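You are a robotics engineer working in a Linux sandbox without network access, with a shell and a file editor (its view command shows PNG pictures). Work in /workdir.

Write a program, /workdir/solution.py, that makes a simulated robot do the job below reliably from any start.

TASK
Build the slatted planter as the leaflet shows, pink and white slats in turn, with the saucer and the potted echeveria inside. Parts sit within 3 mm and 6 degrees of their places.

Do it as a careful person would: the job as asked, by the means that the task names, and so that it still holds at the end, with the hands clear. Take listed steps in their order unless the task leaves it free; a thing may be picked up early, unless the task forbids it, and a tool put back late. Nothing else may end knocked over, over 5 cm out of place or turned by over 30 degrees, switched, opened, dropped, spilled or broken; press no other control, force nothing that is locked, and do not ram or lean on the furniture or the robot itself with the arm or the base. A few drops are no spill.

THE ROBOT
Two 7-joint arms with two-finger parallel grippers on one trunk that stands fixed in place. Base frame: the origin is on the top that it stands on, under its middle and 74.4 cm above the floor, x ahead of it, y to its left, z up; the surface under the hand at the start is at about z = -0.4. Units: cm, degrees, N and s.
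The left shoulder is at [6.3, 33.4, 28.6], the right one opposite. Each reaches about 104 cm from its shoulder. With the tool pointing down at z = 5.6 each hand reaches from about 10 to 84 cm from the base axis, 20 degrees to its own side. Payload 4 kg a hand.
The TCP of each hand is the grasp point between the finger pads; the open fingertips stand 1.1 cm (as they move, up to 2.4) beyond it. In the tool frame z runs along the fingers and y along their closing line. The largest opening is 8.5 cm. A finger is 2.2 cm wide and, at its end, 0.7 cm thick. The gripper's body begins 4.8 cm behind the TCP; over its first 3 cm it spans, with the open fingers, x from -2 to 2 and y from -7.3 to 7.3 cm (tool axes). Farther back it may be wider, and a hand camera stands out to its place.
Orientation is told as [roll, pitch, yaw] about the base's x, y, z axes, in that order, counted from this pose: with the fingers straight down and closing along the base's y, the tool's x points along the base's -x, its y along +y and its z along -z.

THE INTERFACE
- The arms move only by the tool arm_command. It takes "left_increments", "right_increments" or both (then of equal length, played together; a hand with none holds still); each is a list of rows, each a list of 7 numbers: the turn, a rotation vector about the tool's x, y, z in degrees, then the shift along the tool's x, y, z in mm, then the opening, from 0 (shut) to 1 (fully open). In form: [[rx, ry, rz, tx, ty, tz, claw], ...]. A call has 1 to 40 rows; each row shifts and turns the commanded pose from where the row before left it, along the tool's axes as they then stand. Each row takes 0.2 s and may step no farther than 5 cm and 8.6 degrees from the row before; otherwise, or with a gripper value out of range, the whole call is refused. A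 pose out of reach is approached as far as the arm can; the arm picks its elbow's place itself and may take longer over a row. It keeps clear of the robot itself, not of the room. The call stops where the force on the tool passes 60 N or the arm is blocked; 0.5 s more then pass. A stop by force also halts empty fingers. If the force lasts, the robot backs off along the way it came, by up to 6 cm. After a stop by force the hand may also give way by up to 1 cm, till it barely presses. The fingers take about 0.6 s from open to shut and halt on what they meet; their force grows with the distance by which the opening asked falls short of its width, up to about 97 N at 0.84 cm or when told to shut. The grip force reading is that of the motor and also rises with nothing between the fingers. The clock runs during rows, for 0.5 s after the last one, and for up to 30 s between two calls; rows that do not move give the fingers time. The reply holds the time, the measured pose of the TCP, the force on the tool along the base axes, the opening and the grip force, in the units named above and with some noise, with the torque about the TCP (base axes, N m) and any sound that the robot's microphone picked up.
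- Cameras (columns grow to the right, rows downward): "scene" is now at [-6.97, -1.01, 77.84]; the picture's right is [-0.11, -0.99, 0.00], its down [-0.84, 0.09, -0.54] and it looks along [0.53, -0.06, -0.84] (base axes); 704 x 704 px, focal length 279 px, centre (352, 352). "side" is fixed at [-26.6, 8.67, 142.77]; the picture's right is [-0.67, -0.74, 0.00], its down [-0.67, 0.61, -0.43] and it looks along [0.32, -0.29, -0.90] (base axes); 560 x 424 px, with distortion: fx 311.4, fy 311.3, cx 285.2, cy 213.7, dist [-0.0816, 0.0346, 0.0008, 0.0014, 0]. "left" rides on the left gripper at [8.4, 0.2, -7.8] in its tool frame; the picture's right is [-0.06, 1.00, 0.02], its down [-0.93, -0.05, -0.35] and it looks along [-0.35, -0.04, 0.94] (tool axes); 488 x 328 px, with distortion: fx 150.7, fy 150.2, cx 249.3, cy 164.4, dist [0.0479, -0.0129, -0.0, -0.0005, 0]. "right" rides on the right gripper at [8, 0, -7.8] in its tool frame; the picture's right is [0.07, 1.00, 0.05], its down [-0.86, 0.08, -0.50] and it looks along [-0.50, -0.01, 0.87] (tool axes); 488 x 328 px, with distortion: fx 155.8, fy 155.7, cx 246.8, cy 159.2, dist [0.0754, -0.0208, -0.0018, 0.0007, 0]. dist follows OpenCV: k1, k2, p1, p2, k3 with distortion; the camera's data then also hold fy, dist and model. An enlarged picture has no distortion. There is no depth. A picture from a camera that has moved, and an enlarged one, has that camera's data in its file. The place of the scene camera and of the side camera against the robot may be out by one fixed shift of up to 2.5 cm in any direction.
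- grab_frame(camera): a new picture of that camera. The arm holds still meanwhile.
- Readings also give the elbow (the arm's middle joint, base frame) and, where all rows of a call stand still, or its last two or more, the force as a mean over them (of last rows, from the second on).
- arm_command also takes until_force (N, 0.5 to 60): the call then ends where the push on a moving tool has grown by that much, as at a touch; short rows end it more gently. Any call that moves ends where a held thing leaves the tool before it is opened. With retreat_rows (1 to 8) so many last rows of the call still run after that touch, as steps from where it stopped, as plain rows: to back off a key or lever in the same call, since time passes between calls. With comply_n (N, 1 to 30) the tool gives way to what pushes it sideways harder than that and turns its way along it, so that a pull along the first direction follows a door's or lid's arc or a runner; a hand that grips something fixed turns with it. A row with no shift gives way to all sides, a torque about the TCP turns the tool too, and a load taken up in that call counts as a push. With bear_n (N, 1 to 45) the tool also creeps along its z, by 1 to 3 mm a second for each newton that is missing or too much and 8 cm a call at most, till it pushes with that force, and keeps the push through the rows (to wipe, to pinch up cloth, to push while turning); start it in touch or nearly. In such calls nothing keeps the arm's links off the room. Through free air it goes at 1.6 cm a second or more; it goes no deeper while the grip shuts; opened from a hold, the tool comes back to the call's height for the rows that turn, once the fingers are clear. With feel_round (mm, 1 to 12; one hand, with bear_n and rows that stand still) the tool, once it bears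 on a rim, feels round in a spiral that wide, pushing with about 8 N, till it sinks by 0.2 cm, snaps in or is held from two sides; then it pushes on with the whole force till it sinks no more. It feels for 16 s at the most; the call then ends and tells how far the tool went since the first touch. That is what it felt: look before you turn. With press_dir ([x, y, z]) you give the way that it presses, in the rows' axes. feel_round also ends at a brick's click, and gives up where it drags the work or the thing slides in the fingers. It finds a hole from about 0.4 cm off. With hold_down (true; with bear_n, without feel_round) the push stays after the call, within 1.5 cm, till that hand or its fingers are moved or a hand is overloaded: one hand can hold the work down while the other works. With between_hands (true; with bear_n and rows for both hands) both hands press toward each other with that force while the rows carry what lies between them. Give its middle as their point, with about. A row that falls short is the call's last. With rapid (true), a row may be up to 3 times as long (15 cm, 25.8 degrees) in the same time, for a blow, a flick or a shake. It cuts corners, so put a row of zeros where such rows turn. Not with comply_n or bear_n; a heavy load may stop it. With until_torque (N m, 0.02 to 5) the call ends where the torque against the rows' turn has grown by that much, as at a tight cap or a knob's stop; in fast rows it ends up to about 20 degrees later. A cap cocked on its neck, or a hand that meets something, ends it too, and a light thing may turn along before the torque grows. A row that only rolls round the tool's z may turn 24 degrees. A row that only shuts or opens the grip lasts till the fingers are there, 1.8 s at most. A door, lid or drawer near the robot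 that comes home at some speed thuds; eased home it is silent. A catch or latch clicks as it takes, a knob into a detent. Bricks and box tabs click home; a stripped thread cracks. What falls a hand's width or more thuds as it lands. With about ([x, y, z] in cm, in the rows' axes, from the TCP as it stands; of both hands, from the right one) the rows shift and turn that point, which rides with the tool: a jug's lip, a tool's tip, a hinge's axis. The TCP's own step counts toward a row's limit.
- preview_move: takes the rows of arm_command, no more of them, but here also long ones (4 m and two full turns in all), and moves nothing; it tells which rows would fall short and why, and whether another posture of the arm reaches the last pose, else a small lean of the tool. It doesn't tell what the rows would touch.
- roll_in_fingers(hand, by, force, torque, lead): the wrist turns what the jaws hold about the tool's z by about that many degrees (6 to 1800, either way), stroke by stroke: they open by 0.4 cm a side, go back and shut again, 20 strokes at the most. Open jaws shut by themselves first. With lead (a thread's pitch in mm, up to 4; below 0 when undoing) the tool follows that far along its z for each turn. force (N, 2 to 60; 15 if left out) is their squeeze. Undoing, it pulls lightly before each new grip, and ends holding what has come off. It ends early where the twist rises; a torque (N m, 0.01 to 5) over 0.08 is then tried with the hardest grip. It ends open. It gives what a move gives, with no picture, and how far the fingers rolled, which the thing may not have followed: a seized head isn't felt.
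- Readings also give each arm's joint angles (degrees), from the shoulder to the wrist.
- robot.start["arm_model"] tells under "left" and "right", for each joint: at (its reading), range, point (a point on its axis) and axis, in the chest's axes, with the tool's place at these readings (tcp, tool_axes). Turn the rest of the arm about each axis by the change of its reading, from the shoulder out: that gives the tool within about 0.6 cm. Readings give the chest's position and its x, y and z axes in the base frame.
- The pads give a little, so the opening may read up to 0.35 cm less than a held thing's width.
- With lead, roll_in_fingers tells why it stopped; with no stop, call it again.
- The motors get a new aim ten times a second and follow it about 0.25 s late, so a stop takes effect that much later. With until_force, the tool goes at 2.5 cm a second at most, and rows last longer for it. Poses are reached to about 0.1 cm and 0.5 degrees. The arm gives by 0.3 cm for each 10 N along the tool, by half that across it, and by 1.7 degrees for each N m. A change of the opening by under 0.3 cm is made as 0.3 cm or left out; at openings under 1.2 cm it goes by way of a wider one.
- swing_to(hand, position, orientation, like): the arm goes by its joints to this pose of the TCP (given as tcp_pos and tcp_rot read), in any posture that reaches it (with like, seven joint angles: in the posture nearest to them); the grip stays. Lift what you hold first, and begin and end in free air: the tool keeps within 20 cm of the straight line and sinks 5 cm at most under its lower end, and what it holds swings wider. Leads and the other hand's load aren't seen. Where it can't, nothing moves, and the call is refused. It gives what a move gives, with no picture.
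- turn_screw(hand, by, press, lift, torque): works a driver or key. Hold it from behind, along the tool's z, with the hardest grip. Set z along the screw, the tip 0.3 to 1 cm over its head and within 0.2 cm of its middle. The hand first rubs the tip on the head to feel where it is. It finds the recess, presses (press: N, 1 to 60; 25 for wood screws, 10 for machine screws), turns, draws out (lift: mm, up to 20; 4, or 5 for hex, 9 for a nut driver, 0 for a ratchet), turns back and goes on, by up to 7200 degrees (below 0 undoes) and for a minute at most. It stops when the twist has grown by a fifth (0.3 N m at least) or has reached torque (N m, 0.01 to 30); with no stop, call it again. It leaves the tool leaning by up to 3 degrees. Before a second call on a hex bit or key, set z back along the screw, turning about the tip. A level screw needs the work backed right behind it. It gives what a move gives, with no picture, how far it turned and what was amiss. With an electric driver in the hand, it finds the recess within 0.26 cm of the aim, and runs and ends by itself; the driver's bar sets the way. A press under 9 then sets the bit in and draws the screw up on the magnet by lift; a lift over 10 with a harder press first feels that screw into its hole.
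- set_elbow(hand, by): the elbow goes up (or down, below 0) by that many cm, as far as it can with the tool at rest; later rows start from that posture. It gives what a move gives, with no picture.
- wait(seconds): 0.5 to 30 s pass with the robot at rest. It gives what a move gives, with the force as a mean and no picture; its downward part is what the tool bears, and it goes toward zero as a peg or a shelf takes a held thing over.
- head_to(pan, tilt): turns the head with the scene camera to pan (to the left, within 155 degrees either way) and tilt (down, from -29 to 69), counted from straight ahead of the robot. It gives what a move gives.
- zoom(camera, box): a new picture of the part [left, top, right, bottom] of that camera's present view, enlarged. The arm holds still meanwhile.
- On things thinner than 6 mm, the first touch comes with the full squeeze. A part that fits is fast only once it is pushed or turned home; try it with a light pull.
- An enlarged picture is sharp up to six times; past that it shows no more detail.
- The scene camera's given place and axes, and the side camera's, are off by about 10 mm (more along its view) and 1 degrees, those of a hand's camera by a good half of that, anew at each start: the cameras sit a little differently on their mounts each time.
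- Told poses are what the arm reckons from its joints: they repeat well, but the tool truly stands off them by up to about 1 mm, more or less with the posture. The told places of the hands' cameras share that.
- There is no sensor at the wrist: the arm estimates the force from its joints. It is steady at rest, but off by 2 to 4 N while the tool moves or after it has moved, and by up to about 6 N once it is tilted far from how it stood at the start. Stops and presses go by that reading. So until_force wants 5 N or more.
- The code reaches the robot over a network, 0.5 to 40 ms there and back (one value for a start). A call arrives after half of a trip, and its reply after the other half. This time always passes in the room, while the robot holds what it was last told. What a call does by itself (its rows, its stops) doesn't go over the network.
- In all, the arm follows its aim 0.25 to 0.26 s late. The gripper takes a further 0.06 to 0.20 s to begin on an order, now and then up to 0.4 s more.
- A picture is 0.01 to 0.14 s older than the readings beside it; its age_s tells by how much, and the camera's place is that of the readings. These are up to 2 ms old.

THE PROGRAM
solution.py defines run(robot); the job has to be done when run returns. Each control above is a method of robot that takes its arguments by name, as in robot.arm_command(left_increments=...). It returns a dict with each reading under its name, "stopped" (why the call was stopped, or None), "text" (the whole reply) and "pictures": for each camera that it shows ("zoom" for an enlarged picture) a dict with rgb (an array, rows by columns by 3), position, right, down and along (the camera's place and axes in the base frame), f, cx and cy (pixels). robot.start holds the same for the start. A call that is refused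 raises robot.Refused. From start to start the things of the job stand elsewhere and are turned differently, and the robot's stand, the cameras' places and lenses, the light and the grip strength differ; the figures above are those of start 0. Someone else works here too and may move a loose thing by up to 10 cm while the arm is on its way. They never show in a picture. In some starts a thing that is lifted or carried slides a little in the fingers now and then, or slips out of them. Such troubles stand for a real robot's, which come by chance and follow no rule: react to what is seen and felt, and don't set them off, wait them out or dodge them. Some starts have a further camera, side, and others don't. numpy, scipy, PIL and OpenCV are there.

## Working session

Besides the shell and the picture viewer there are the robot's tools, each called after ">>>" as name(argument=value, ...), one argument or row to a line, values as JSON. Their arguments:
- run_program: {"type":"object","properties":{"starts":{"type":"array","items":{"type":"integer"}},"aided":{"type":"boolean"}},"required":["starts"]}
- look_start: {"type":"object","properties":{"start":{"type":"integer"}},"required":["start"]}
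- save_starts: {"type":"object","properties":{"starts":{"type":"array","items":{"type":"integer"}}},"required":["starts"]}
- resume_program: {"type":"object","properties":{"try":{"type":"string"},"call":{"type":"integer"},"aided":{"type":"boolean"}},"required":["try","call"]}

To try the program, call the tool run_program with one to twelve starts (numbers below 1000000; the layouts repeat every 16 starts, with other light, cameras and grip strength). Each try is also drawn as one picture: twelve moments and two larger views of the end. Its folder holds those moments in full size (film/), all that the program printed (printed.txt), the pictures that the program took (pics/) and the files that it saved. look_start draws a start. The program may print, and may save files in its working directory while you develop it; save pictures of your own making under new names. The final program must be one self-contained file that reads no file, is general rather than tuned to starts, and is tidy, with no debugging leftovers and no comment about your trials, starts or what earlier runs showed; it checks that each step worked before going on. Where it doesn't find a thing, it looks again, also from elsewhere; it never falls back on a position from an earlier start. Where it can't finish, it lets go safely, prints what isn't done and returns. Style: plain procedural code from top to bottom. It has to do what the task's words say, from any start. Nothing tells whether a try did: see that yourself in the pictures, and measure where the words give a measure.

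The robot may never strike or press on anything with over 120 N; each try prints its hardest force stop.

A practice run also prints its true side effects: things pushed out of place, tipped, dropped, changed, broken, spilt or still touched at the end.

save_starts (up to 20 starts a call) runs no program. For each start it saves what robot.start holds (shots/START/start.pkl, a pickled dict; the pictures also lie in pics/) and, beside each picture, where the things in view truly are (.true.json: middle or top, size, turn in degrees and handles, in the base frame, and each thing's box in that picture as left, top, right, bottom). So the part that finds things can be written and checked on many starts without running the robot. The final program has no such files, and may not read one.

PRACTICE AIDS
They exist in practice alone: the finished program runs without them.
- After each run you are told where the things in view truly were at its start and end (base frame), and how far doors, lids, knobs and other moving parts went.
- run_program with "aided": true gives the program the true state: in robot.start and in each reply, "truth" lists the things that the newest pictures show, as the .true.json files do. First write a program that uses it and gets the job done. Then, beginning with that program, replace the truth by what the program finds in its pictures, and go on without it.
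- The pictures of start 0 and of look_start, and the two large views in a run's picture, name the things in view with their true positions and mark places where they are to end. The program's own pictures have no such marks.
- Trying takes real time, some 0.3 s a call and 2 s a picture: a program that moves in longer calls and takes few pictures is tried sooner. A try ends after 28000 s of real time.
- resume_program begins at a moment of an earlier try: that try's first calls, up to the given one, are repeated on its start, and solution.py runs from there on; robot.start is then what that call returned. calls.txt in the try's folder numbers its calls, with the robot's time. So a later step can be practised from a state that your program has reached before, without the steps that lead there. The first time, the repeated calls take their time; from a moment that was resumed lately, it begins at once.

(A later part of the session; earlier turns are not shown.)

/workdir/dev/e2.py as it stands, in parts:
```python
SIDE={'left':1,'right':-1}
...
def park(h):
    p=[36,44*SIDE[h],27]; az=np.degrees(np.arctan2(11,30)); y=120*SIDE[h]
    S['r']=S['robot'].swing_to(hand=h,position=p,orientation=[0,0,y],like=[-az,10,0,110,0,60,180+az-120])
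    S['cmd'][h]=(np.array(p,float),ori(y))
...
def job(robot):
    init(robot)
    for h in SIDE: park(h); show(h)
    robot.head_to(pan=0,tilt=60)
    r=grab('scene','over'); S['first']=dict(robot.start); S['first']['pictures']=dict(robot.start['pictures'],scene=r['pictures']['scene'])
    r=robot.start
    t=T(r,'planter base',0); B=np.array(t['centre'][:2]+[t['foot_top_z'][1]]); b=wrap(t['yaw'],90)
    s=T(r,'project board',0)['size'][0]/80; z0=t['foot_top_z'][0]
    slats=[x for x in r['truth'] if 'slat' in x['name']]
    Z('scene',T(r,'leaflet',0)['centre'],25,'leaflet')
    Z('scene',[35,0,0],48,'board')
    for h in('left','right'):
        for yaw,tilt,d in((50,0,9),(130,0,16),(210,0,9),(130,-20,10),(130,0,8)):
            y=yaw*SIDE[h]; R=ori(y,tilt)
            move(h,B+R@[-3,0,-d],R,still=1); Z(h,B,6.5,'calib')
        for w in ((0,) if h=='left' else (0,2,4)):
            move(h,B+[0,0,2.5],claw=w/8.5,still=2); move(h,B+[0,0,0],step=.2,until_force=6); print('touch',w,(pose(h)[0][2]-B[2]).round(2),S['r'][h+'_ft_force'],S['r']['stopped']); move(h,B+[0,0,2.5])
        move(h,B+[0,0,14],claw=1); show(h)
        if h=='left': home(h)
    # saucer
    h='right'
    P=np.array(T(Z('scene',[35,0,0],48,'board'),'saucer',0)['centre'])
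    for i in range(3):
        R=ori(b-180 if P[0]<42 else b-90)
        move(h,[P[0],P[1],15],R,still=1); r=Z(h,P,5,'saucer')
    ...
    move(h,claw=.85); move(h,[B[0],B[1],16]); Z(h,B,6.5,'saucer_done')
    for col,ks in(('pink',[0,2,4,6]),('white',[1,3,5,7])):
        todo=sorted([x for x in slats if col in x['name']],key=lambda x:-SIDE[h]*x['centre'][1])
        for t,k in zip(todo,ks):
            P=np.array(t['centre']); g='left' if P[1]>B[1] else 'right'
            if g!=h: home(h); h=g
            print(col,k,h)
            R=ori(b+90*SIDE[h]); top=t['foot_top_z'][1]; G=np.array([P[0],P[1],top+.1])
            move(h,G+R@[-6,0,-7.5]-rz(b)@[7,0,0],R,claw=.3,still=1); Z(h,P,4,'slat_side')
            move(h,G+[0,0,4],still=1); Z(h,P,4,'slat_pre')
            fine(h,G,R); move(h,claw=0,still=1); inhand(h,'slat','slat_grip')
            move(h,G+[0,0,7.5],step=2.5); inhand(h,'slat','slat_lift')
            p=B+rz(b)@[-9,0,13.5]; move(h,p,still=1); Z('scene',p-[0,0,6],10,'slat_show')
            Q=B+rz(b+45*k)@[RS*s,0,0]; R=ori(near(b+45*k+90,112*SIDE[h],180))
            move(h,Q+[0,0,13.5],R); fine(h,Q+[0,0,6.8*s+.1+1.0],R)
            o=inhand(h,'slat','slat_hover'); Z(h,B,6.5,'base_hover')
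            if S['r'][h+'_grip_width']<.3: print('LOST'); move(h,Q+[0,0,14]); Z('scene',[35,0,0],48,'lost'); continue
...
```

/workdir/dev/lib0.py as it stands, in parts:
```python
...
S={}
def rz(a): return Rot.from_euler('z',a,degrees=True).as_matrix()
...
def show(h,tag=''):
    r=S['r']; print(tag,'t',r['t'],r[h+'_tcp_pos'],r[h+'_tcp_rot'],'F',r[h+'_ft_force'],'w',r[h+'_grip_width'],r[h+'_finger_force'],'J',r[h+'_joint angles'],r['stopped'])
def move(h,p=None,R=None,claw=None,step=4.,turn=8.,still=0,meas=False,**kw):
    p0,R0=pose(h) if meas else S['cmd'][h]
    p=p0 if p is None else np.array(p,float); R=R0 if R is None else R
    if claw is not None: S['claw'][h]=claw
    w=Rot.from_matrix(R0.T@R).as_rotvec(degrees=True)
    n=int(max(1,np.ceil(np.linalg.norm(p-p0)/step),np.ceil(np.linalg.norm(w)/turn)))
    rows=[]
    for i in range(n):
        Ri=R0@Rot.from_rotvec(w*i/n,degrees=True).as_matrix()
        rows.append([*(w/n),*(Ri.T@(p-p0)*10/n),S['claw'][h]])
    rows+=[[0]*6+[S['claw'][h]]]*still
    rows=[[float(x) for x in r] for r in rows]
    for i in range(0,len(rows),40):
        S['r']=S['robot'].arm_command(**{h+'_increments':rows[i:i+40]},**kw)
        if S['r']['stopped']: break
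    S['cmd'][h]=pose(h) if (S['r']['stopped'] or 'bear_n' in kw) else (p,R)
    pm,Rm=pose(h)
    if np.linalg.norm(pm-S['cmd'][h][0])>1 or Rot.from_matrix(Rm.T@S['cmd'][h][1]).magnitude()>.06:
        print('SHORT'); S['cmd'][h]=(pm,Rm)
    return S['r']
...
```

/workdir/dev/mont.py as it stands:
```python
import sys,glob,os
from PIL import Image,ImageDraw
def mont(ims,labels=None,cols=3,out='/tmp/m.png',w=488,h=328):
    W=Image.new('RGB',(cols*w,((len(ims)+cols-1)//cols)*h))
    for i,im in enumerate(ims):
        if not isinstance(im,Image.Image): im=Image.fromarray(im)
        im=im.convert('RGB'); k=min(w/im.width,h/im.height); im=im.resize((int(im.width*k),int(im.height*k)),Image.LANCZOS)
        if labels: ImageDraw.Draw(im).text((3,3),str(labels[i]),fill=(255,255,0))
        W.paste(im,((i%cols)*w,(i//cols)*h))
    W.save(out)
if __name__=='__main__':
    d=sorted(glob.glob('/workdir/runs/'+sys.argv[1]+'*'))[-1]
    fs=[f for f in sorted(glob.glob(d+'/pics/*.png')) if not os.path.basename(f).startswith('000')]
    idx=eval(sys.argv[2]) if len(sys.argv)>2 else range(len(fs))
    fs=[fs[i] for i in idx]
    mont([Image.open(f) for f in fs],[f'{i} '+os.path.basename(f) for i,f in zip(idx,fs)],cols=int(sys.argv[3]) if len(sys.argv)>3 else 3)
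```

>>> run_program(
  starts=[0],
  aided=true,
)

```text
start 0: the program ran to its end; ended at 319 s after 296 calls; force stops 0; side effects: none; picture: runs/007_start0/film.png
truly, at the start (base frame, cm): pink slat middle [26.5, 15.9, 4.3], turned 88.0 degrees; white slat middle [25.4, -14.2, 4.3], turned 88.0 degrees; pink slat middle [26.9, 28.0, 4.3], turned 88.0 degrees; white slat middle [26.8, 24.0, 4.3], turned 88.0 degrees; pink slat middle [25.1, -22.3, 4.3], turned 88.0 degrees; white slat middle [25.3, -18.2, 4.3], turned 88.0 degrees; pink slat middle [26.7, 20.0, 4.3], turned 88.0 degrees; white slat middle [25.6, -10.2, 4.3], turned 88.0 degrees; top ring middle [39.6, 21.5, 1.9], turned -119.0 degrees; drip saucer middle [34.9, -14.4, 1.6], turned 69.0 degrees; potted echeveria middle [32.6, -27.4, 5.7], turned 143.0 degrees; planter leaflet middle [61.6, 3.0, 12.9], turned -91.0 degrees; planter project board middle [34.6, 2.5, 0.8], turned -92.0 degrees; planter base middle [30.8, 2.7, 1.4], turned -92.0 degrees; yellow t-shirt middle [29.1, 58.4, 3.1], its own corners (two of the hem, then the upper outer ends) [[23.0, 56.2, -0.2], [28.2, 60.7, -0.2], [39.6, 56.9, -0.2], [31.4, 54.4, -0.3]], the middle of its top edge [30.6, 56.2, 7.3], 17% lying open
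truly, at the end (base frame, cm): pink slat middle [30.8, 6.6, 4.6], turned 179.0 degrees; white slat middle [28.0, -0.1, 4.6], turned 134.0 degrees; pink slat middle [30.7, -1.3, 4.6], turned 178.0 degrees; white slat middle [33.6, 5.3, 4.6], turned 134.0 degrees; pink slat middle [34.7, 2.6, 4.6], turned 88.0 degrees; white slat middle [33.5, -0.2, 4.6], turned 44.0 degrees; pink slat middle [26.9, 2.7, 4.6], turned 89.0 degrees; white slat middle [28.1, 5.5, 4.6], turned 44.0 degrees; top ring middle [30.8, 2.6, 7.5], turned -136.0 degrees; drip saucer middle [30.8, 2.8, 2.2], turned 71.0 degrees; potted echeveria middle [30.8, 2.7, 6.7], turned 143.0 degrees; yellow t-shirt middle [29.1, 58.4, 3.1], its own corners (two of the hem, then the upper outer ends) [[23.0, 56.2, -0.2], [28.2, 60.7, -0.2], [39.6, 56.9, -0.2], [31.4, 54.4, -0.3]], the middle of its top edge [30.6, 56.2, 7.3], 17% lying open
```

```bash
cd /workdir; d=$(ls -d runs/* | tail -1); grep . $d/printed.txt | cut -c1-170; du -sh $d
```

```text
 t 12.1 [36.0, 43.95, 26.98] [-0.1, 0.0, 119.9] F [1.2, 2.3, -0.9] w 8.51 0.2 J [-12.9, 4.0, 7.9, 109.7, -0.6, 66.2, 81.1] None
 t 15.7 [35.96, -43.99, 27.03] [-0.1, 0.2, -120.0] F [0.0, -0.3, 0.6] w 8.51 0.1 J [-24.6, 4.4, -4.4, 109.2, 0.2, 66.5, 80.2] None
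touch 0 1.32 [-0.2, 2.2, 0.9] stopped in row 7 (left hand): the force on the tool changed by as much as was asked; the commanded pose now lies on the row's line, as far a
 t 35.0 [30.83, 2.64, 16.2] [0.1, 0.0, 130.0] F [1.5, 2.6, -0.6] w 8.51 0.1 J [44.4, 21.9, -8.1, 109.1, 3.9, 49.2, -4.5] None
home [-5.1, 3.9, 16.3, 110.0, -1.2, 66.4, 81.6] [-5.1, 3.8, 16.3, 110.0, -1.3, 66.4, 81.6]
touch 0 1.36 [0.1, -1.0, 2.7] stopped in row 9 (right hand): the force on the tool changed by as much as was asked; the commanded pose now lies on the row's line, as far 
touch 2 1.38 [-0.6, -1.1, 2.5] stopped in row 8 (right hand): the force on the tool changed by as much as was asked; the commanded pose now lies on the row's line, as far
touch 4 1.69 [-0.4, -0.9, 2.9] stopped in row 6 (right hand): the force on the tool changed by as much as was asked; the commanded pose now lies on the row's line, as far
 t 66.5 [30.79, 2.8, 16.19] [0.0, 0.1, -129.9] F [0.1, -0.1, 0.2] w 8.51 0.0 J [36.9, 29.0, -26.4, 100.7, 15.5, 53.8, -19.4] None
    saucer_pre 72.5 [ 0.07 -0.08  2.  ] tilt 0 w 7.24
saucer grip t 73.8 [34.83, -14.47, 3.61] [0.0, 0.1, 177.9] F [1.2, -0.7, 1.0] w 5.57 23.2 J [27.5, 33.4, -6.9, 125.7, 10.6, 21.4, -45.1] None
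    saucer_held 75.0 [0.02 0.02 2.07] tilt 0 w 5.57
    saucer_hover 77.8 [0.09 0.04 2.02] tilt 0 w 5.57
saucer down 0.69 t 81.4 [30.76, 2.81, 4.28] [0.0, 0.1, 177.9] F [-0.2, -1.4, 2.1] w 5.57 22.7 J [48.6, 39.2, -9.6, 107.8, 11.0, 33.9, -67.4] stopped in row 10 (right hand
pink 0 right
SHORT
    slat_grip 93.1 [-0.02 -0.    3.37] tilt 0 w 0.55
    slat_lift 94.4 [0.08 0.01 3.42] tilt 0 w 0.55
    slat_hover 100.9 [-0.02  0.02  3.41] tilt 0 w 0.55
    depth 1.15 [-0.2, -1.4, 2.0] stopped in row 9 (right hand): the force on the tool changed by as much as was asked; the commanded pose now lies on the row's line, as f
    placed [3.89 0.04 2.39] 0
home [-61.5, 8.0, -46.4, 107.9, 6.3, 66.9, 72.9] [-61.5, 8.0, -46.4, 107.9, 6.3, 66.9, 73.0]
pink 2 left
    slat_grip 118.2 [ 0.01 -0.01  3.54] tilt 0 w 0.55
    slat_lift 120.2 [ 0.01 -0.08  3.49] tilt 0 w 0.55
    slat_hover 127.7 [0.04 0.04 3.58] tilt 0 w 0.55
    depth 1.01 [2.1, 0.9, -0.3] stopped in row 9 (left hand): the force on the tool changed by as much as was asked; the commanded pose now lies on the row's line, as far
    placed [3.89 0.04 2.39] 0
pink 4 left
    slat_grip 143.3 [-0.05 -0.01  3.51] tilt 1 w 0.55
    slat_lift 144.6 [ 0.   -0.06  3.48] tilt 0 w 0.55
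    slat_hover 150.1 [0.05 0.01 3.54] tilt 0 w 0.55
    depth 1.05 [1.6, 0.9, -0.2] stopped in row 9 (left hand): the force on the tool changed by as much as was asked; the commanded pose now lies on the row's line, as far
    placed [ 3.99 -0.06  2.39] 0
pink 6 left
SHORT
    slat_grip 162.9 [ 0.02 -0.05  3.57] tilt 0 w 0.55
    slat_lift 164.2 [ 0.03 -0.08  3.54] tilt 0 w 0.55
    slat_hover 172.1 [0.13 0.01 3.58] tilt 0 w 0.55
    depth 0.99 [0.0, 0.5, 1.9] stopped in row 9 (left hand): the force on the tool changed by as much as was asked; the commanded pose now lies on the row's line, as far 
    placed [3.88 0.14 2.39] 0
white 1 left
SHORT
    slat_grip 184.4 [-0.01 -0.    3.48] tilt 0 w 0.55
    slat_lift 186.5 [ 0.03 -0.05  3.42] tilt 0 w 0.55
    slat_hover 193.1 [0.08 0.   3.42] tilt 0 w 0.55
    depth 1.09 [0.9, 1.9, -0.5] stopped in row 9 (left hand): the force on the tool changed by as much as was asked; the commanded pose now lies on the row's line, as far
    placed [ 3.95 -0.14  2.39] 0
home [-70.2, 8.9, -55.6, 108.3, 7.8, 66.5, 71.7] [-69.9, 8.9, -55.5, 108.4, 8.1, 66.4, 71.3]
white 3 right
    slat_grip 208.4 [-0.02  0.03  3.59] tilt 0 w 0.55
    slat_lift 209.9 [0.   0.03 3.6 ] tilt 0 w 0.55
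    slat_hover 216.1 [-0.01  0.01  3.58] tilt 0 w 0.55
    depth 0.96 [-0.4, -1.6, 2.1] stopped in row 9 (right hand): the force on the tool changed by as much as was asked; the commanded pose now lies on the row's line, as f
    placed [ 3.95 -0.    2.39] 0
white 5 right
    slat_grip 228.5 [-0.05  0.01  3.48] tilt 0 w 0.55
    slat_lift 230.0 [-0.1  -0.03  3.45] tilt 0 w 0.55
    slat_hover 237.1 [-0.02 -0.03  3.49] tilt 0 w 0.55
    depth 1.05 [0.1, 0.7, 3.1] stopped in row 9 (right hand): the force on the tool changed by as much as was asked; the commanded pose now lies on the row's line, as far
    placed [3.94 0.14 2.39] 0
white 7 right
    slat_grip 249.7 [-0.02  0.01  3.5 ] tilt 0 w 0.55
    slat_lift 251.1 [-0.11 -0.06  3.45] tilt 0 w 0.55
    slat_hover 257.8 [-0.07 -0.02  3.52] tilt 0 w 0.55
    depth 1.02 [0.2, -1.1, 1.9] stopped in row 9 (right hand): the force on the tool changed by as much as was asked; the commanded pose now lies on the row's line, as fa
    placed [ 3.95 -0.    2.39] 0
home [-84.5, 26.1, -88.2, 107.8, 27.2, 73.3, 47.9] [-70.3, 9.6, -56.6, 108.0, 8.6, 66.9, 70.4]
    ring_pre 274.3 [-0.04  3.99  1.84] tilt 0 w 3.8
ring grip t 276.4 [41.55, 24.97, 3.75] [-0.2, 0.1, 151.2] F [2.4, 2.2, -1.7] w 2.24 95.0 J [-5.8, 37.4, -25.6, 121.1, 34.0, 28.4, -16.9] None
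    ring_held 277.6 [-0.05  3.93  1.85] tilt 0 w 2.24
    ring_hover 282.1 [-0.01  3.98  1.86] tilt 0 w 2.24
ring down 1.06 t 284.3 [33.83, 5.38, 10.29] [-0.2, 0.0, 133.2] F [1.3, 0.3, -0.5] w 2.24 95.6 J [18.0, 33.8, -38.1, 112.7, 30.1, 43.7, -27.0] stopped in row 8 (left hand)
    ring_down 284.3 [0.02 3.9  1.88] tilt 0 w 2.24
{'name': 'top ring', 'centre': [30.8, 2.6, 7.5], 'size': [10.1, 10.1, 1.1], 'yaw': -136.0, 'tilt': 0, 'foot_top_z': [7.0, 8.0]} [30.8  2.7  2.2]
home [-53.7, 6.1, -36.2, 108.4, 3.7, 66.5, 76.3] [-53.7, 6.1, -36.2, 108.4, 3.7, 66.5, 76.3]
    pot_pre 299.4 [ 0.02 -0.01  3.69] tilt 0 w 8.47
pot grip t 300.9 [32.55, -27.42, 9.4] [0.1, -0.2, 177.6] F [-0.6, 0.0, 1.8] w 5.43 27.5 J [-12.1, 21.5, -29.8, 134.4, 22.3, 28.8, -38.1] None
    pot_held 302.3 [-0.04  0.03  3.76] tilt 0 w 5.43
    pot_hover 304.6 [0.01 0.02 3.76] tilt 0 w 5.43
pot down 1.06 t 312.1 [30.84, 2.73, 10.46] [-0.2, 0.2, 177.6] F [-1.0, -0.1, -1.1] w 5.43 27.7 J [31.9, 36.7, -34.6, 104.7, 27.7, 47.0, -82.8] stopped in row 22 (right ha
home [-64.9, 8.9, -50.7, 107.7, 7.8, 67.1, 71.6] [-64.8, 8.7, -50.7, 107.7, 7.7, 67.2, 71.5]
pink slat [-0.14  3.88  2.39] 0 [-1.    5.78]
white slat [-2.69 -2.89  2.39] 0 [-1.    5.78]
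pink slat [ 0.04 -3.99  2.39] 0 [-1.    5.78]
white slat [2.7  2.69 2.39] 0 [-1.    5.78]
pink slat [3.89 0.04 2.39] 0 [-1.    5.78]
white slat [ 2.79 -2.79  2.39] 0 [-1.    5.78]
pink slat [-3.88 -0.14  2.39] 0 [-1.    5.78]
white slat [-2.79  2.69  2.39] 0 [-1.    5.78]
top ring [ 0.   -0.1   5.28] 0 [4.78 5.78]
drip saucer [-0.   0.1  0. ] 0 [-1.   1.1]
potted echeveria [0.   0.   4.48] 0 [-0.7   9.66]
98M	runs/007_start0
```

```bash
cd /workdir; cat > dev/ml.py <<'E'
import sys,glob,pickle
sys.path.insert(0,'/workdir/dev')
from mont import mont
d=sorted(glob.glob('/workdir/runs/'+sys.argv[1]+'*'))[-1]
L=pickle.load(open(d+'/log.pkl','rb'))
ims=[];lb=[]
for a in sys.argv[2].split():
    t,_,i=a.partition(':'); c=[l for l in L if l['tag']==t]
    for l in (c if i=='*' else [c[int(i or 0)]]): ims.append(l['pic']['rgb']); lb.append(a)
mont(ims,lb,cols=int(sys.argv[3]) if len(sys.argv)>3 else 4)
E
python3 dev/ml.py 007 "saucer saucer_hover saucer_done slat_side:1 slat_pre:1 slat_hover:6 base_hover:6 slat_done:6 ring ring_pre ring_hover ring_done pot pot_pre pot_hover pot_done"
```

```text
(no output)
```

View /tmp/m.png

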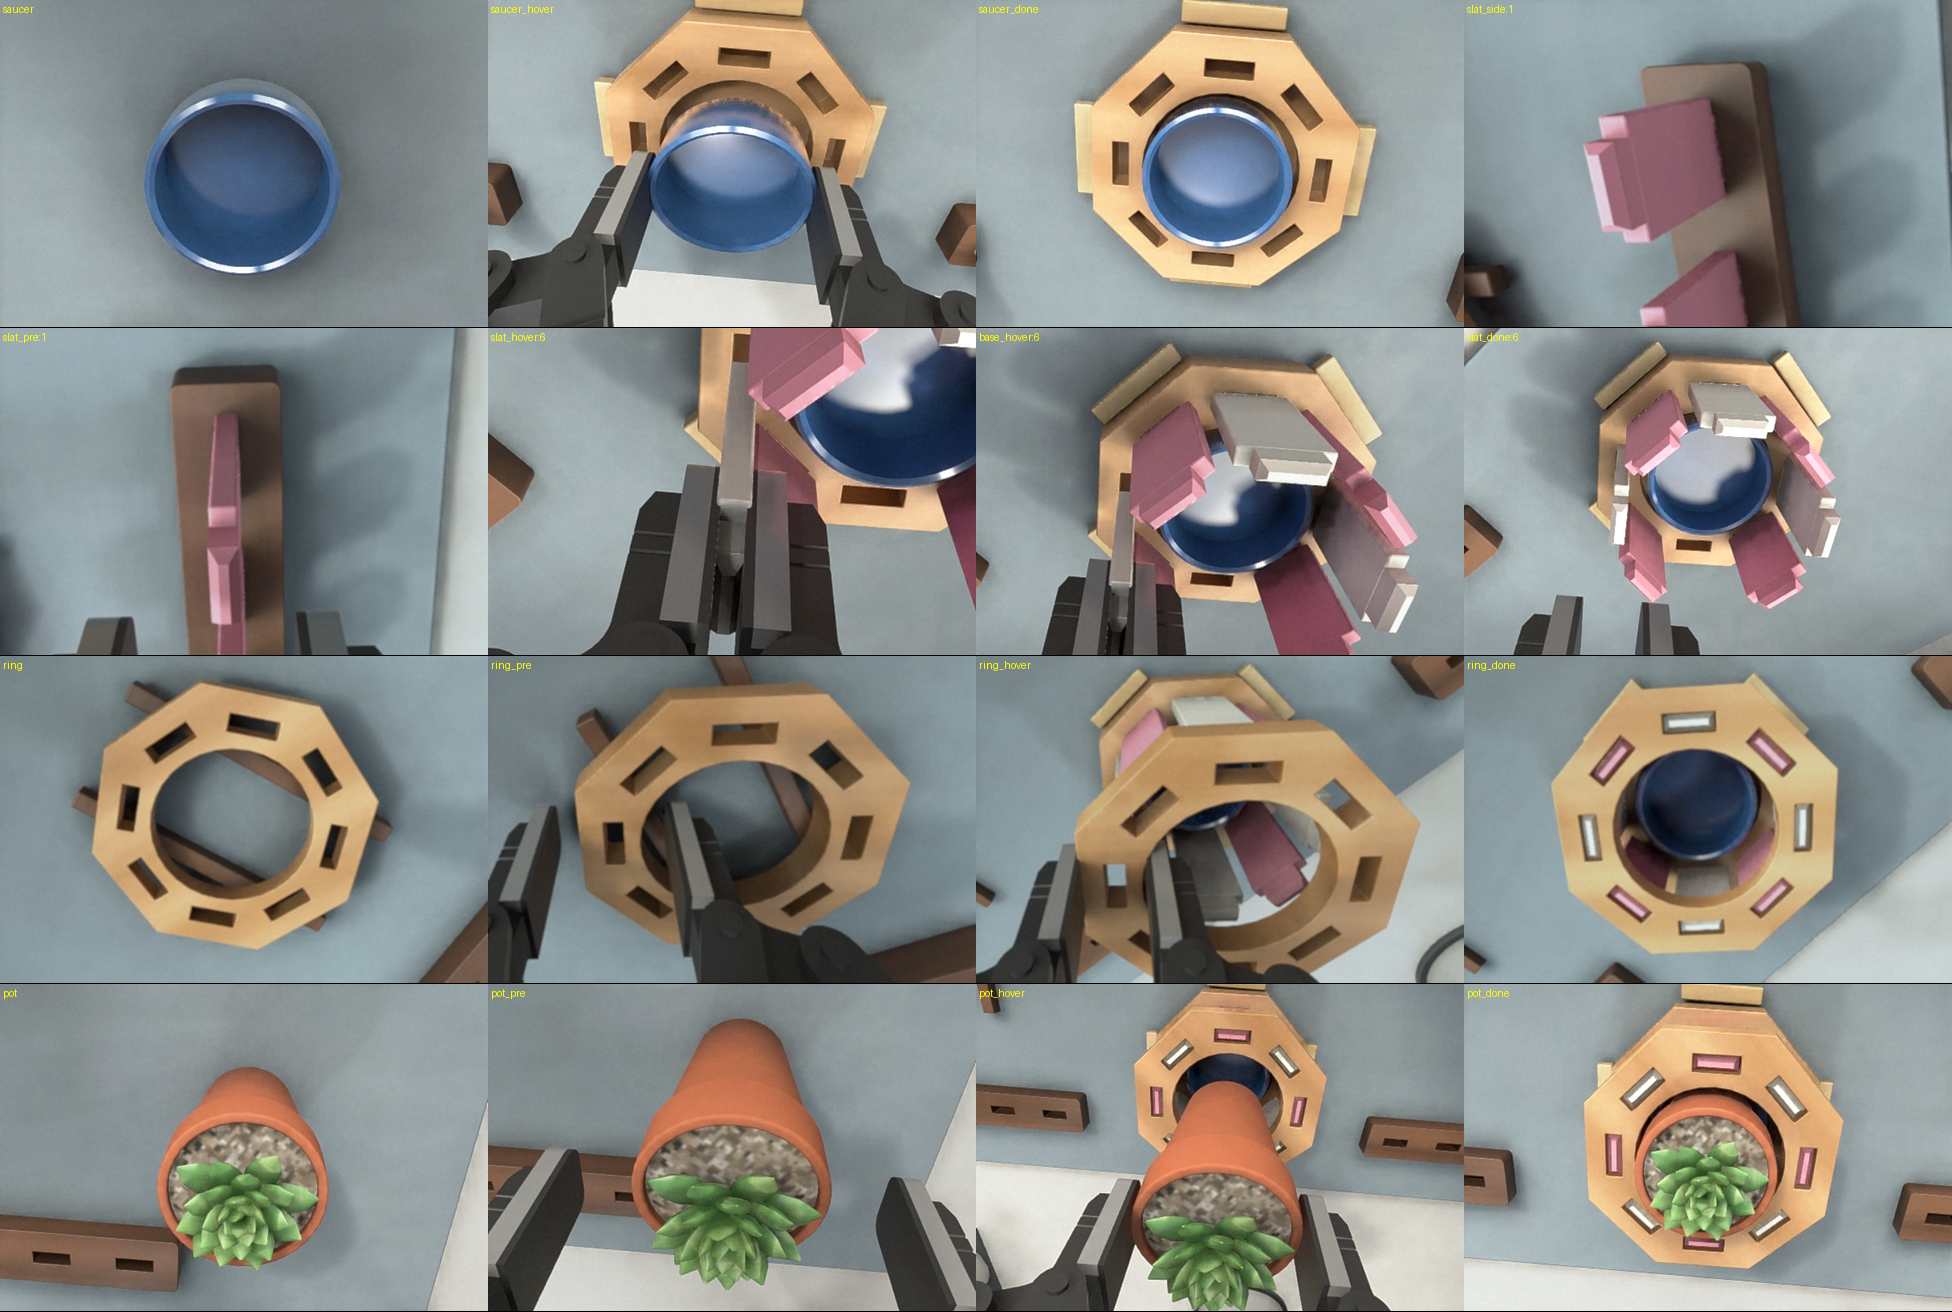

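```bash
cd /workdir; python3 - <<'E'
s=open('dev/e2.py').read()
s=s.replace("G+R@[-6,0,-7.5]-rz(b)@[7,0,0]","G+R@[-6,0,-7.5]+rz(b)@[8,0,0]")
s=s.replace("S['r']['stopped'])","bool(S['r']['stopped']))").replace("((0,) if h=='left' else (0,2,4))","(0,)")
s=s.replace("    for h in SIDE: park(h); show(h)","""    for h in SIDE:
        try: park(h)
        except Exception as e:
            print('PARK',e); move(h,[42,36*SIDE[h],34]); park(h)
        show(h)""")
open('dev/e2.py','w').write(s)
s=open('dev/lib0.py').read()
s=s.replace("""        if S['r']['stopped']: break""","""        r=S['r']; x={k:v for k,v in r.items() if k not in S['robot'].start and 'joints allow' not in k and 'as much as was asked' not in str(v)+k}
        if x or (r['stopped'] and 'as much as' not in r['stopped']): print('EVENT',r['t'],r[h+'_tcp_pos'],r[h+'_grip_width'],x,r['stopped'])
        if S['r']['stopped']: break""").replace("print('SHORT');","print('SHORT',p,S['r'][h+'_joint angles']);").replace("r[h+'_joint angles'],r['stopped'])","r[h+'_joint angles'],bool(r['stopped']))")
open('dev/lib0.py','w').write(s)
E
cat dev/lib0.py dev/e2.py > solution.py
```

```text
(no output)
```

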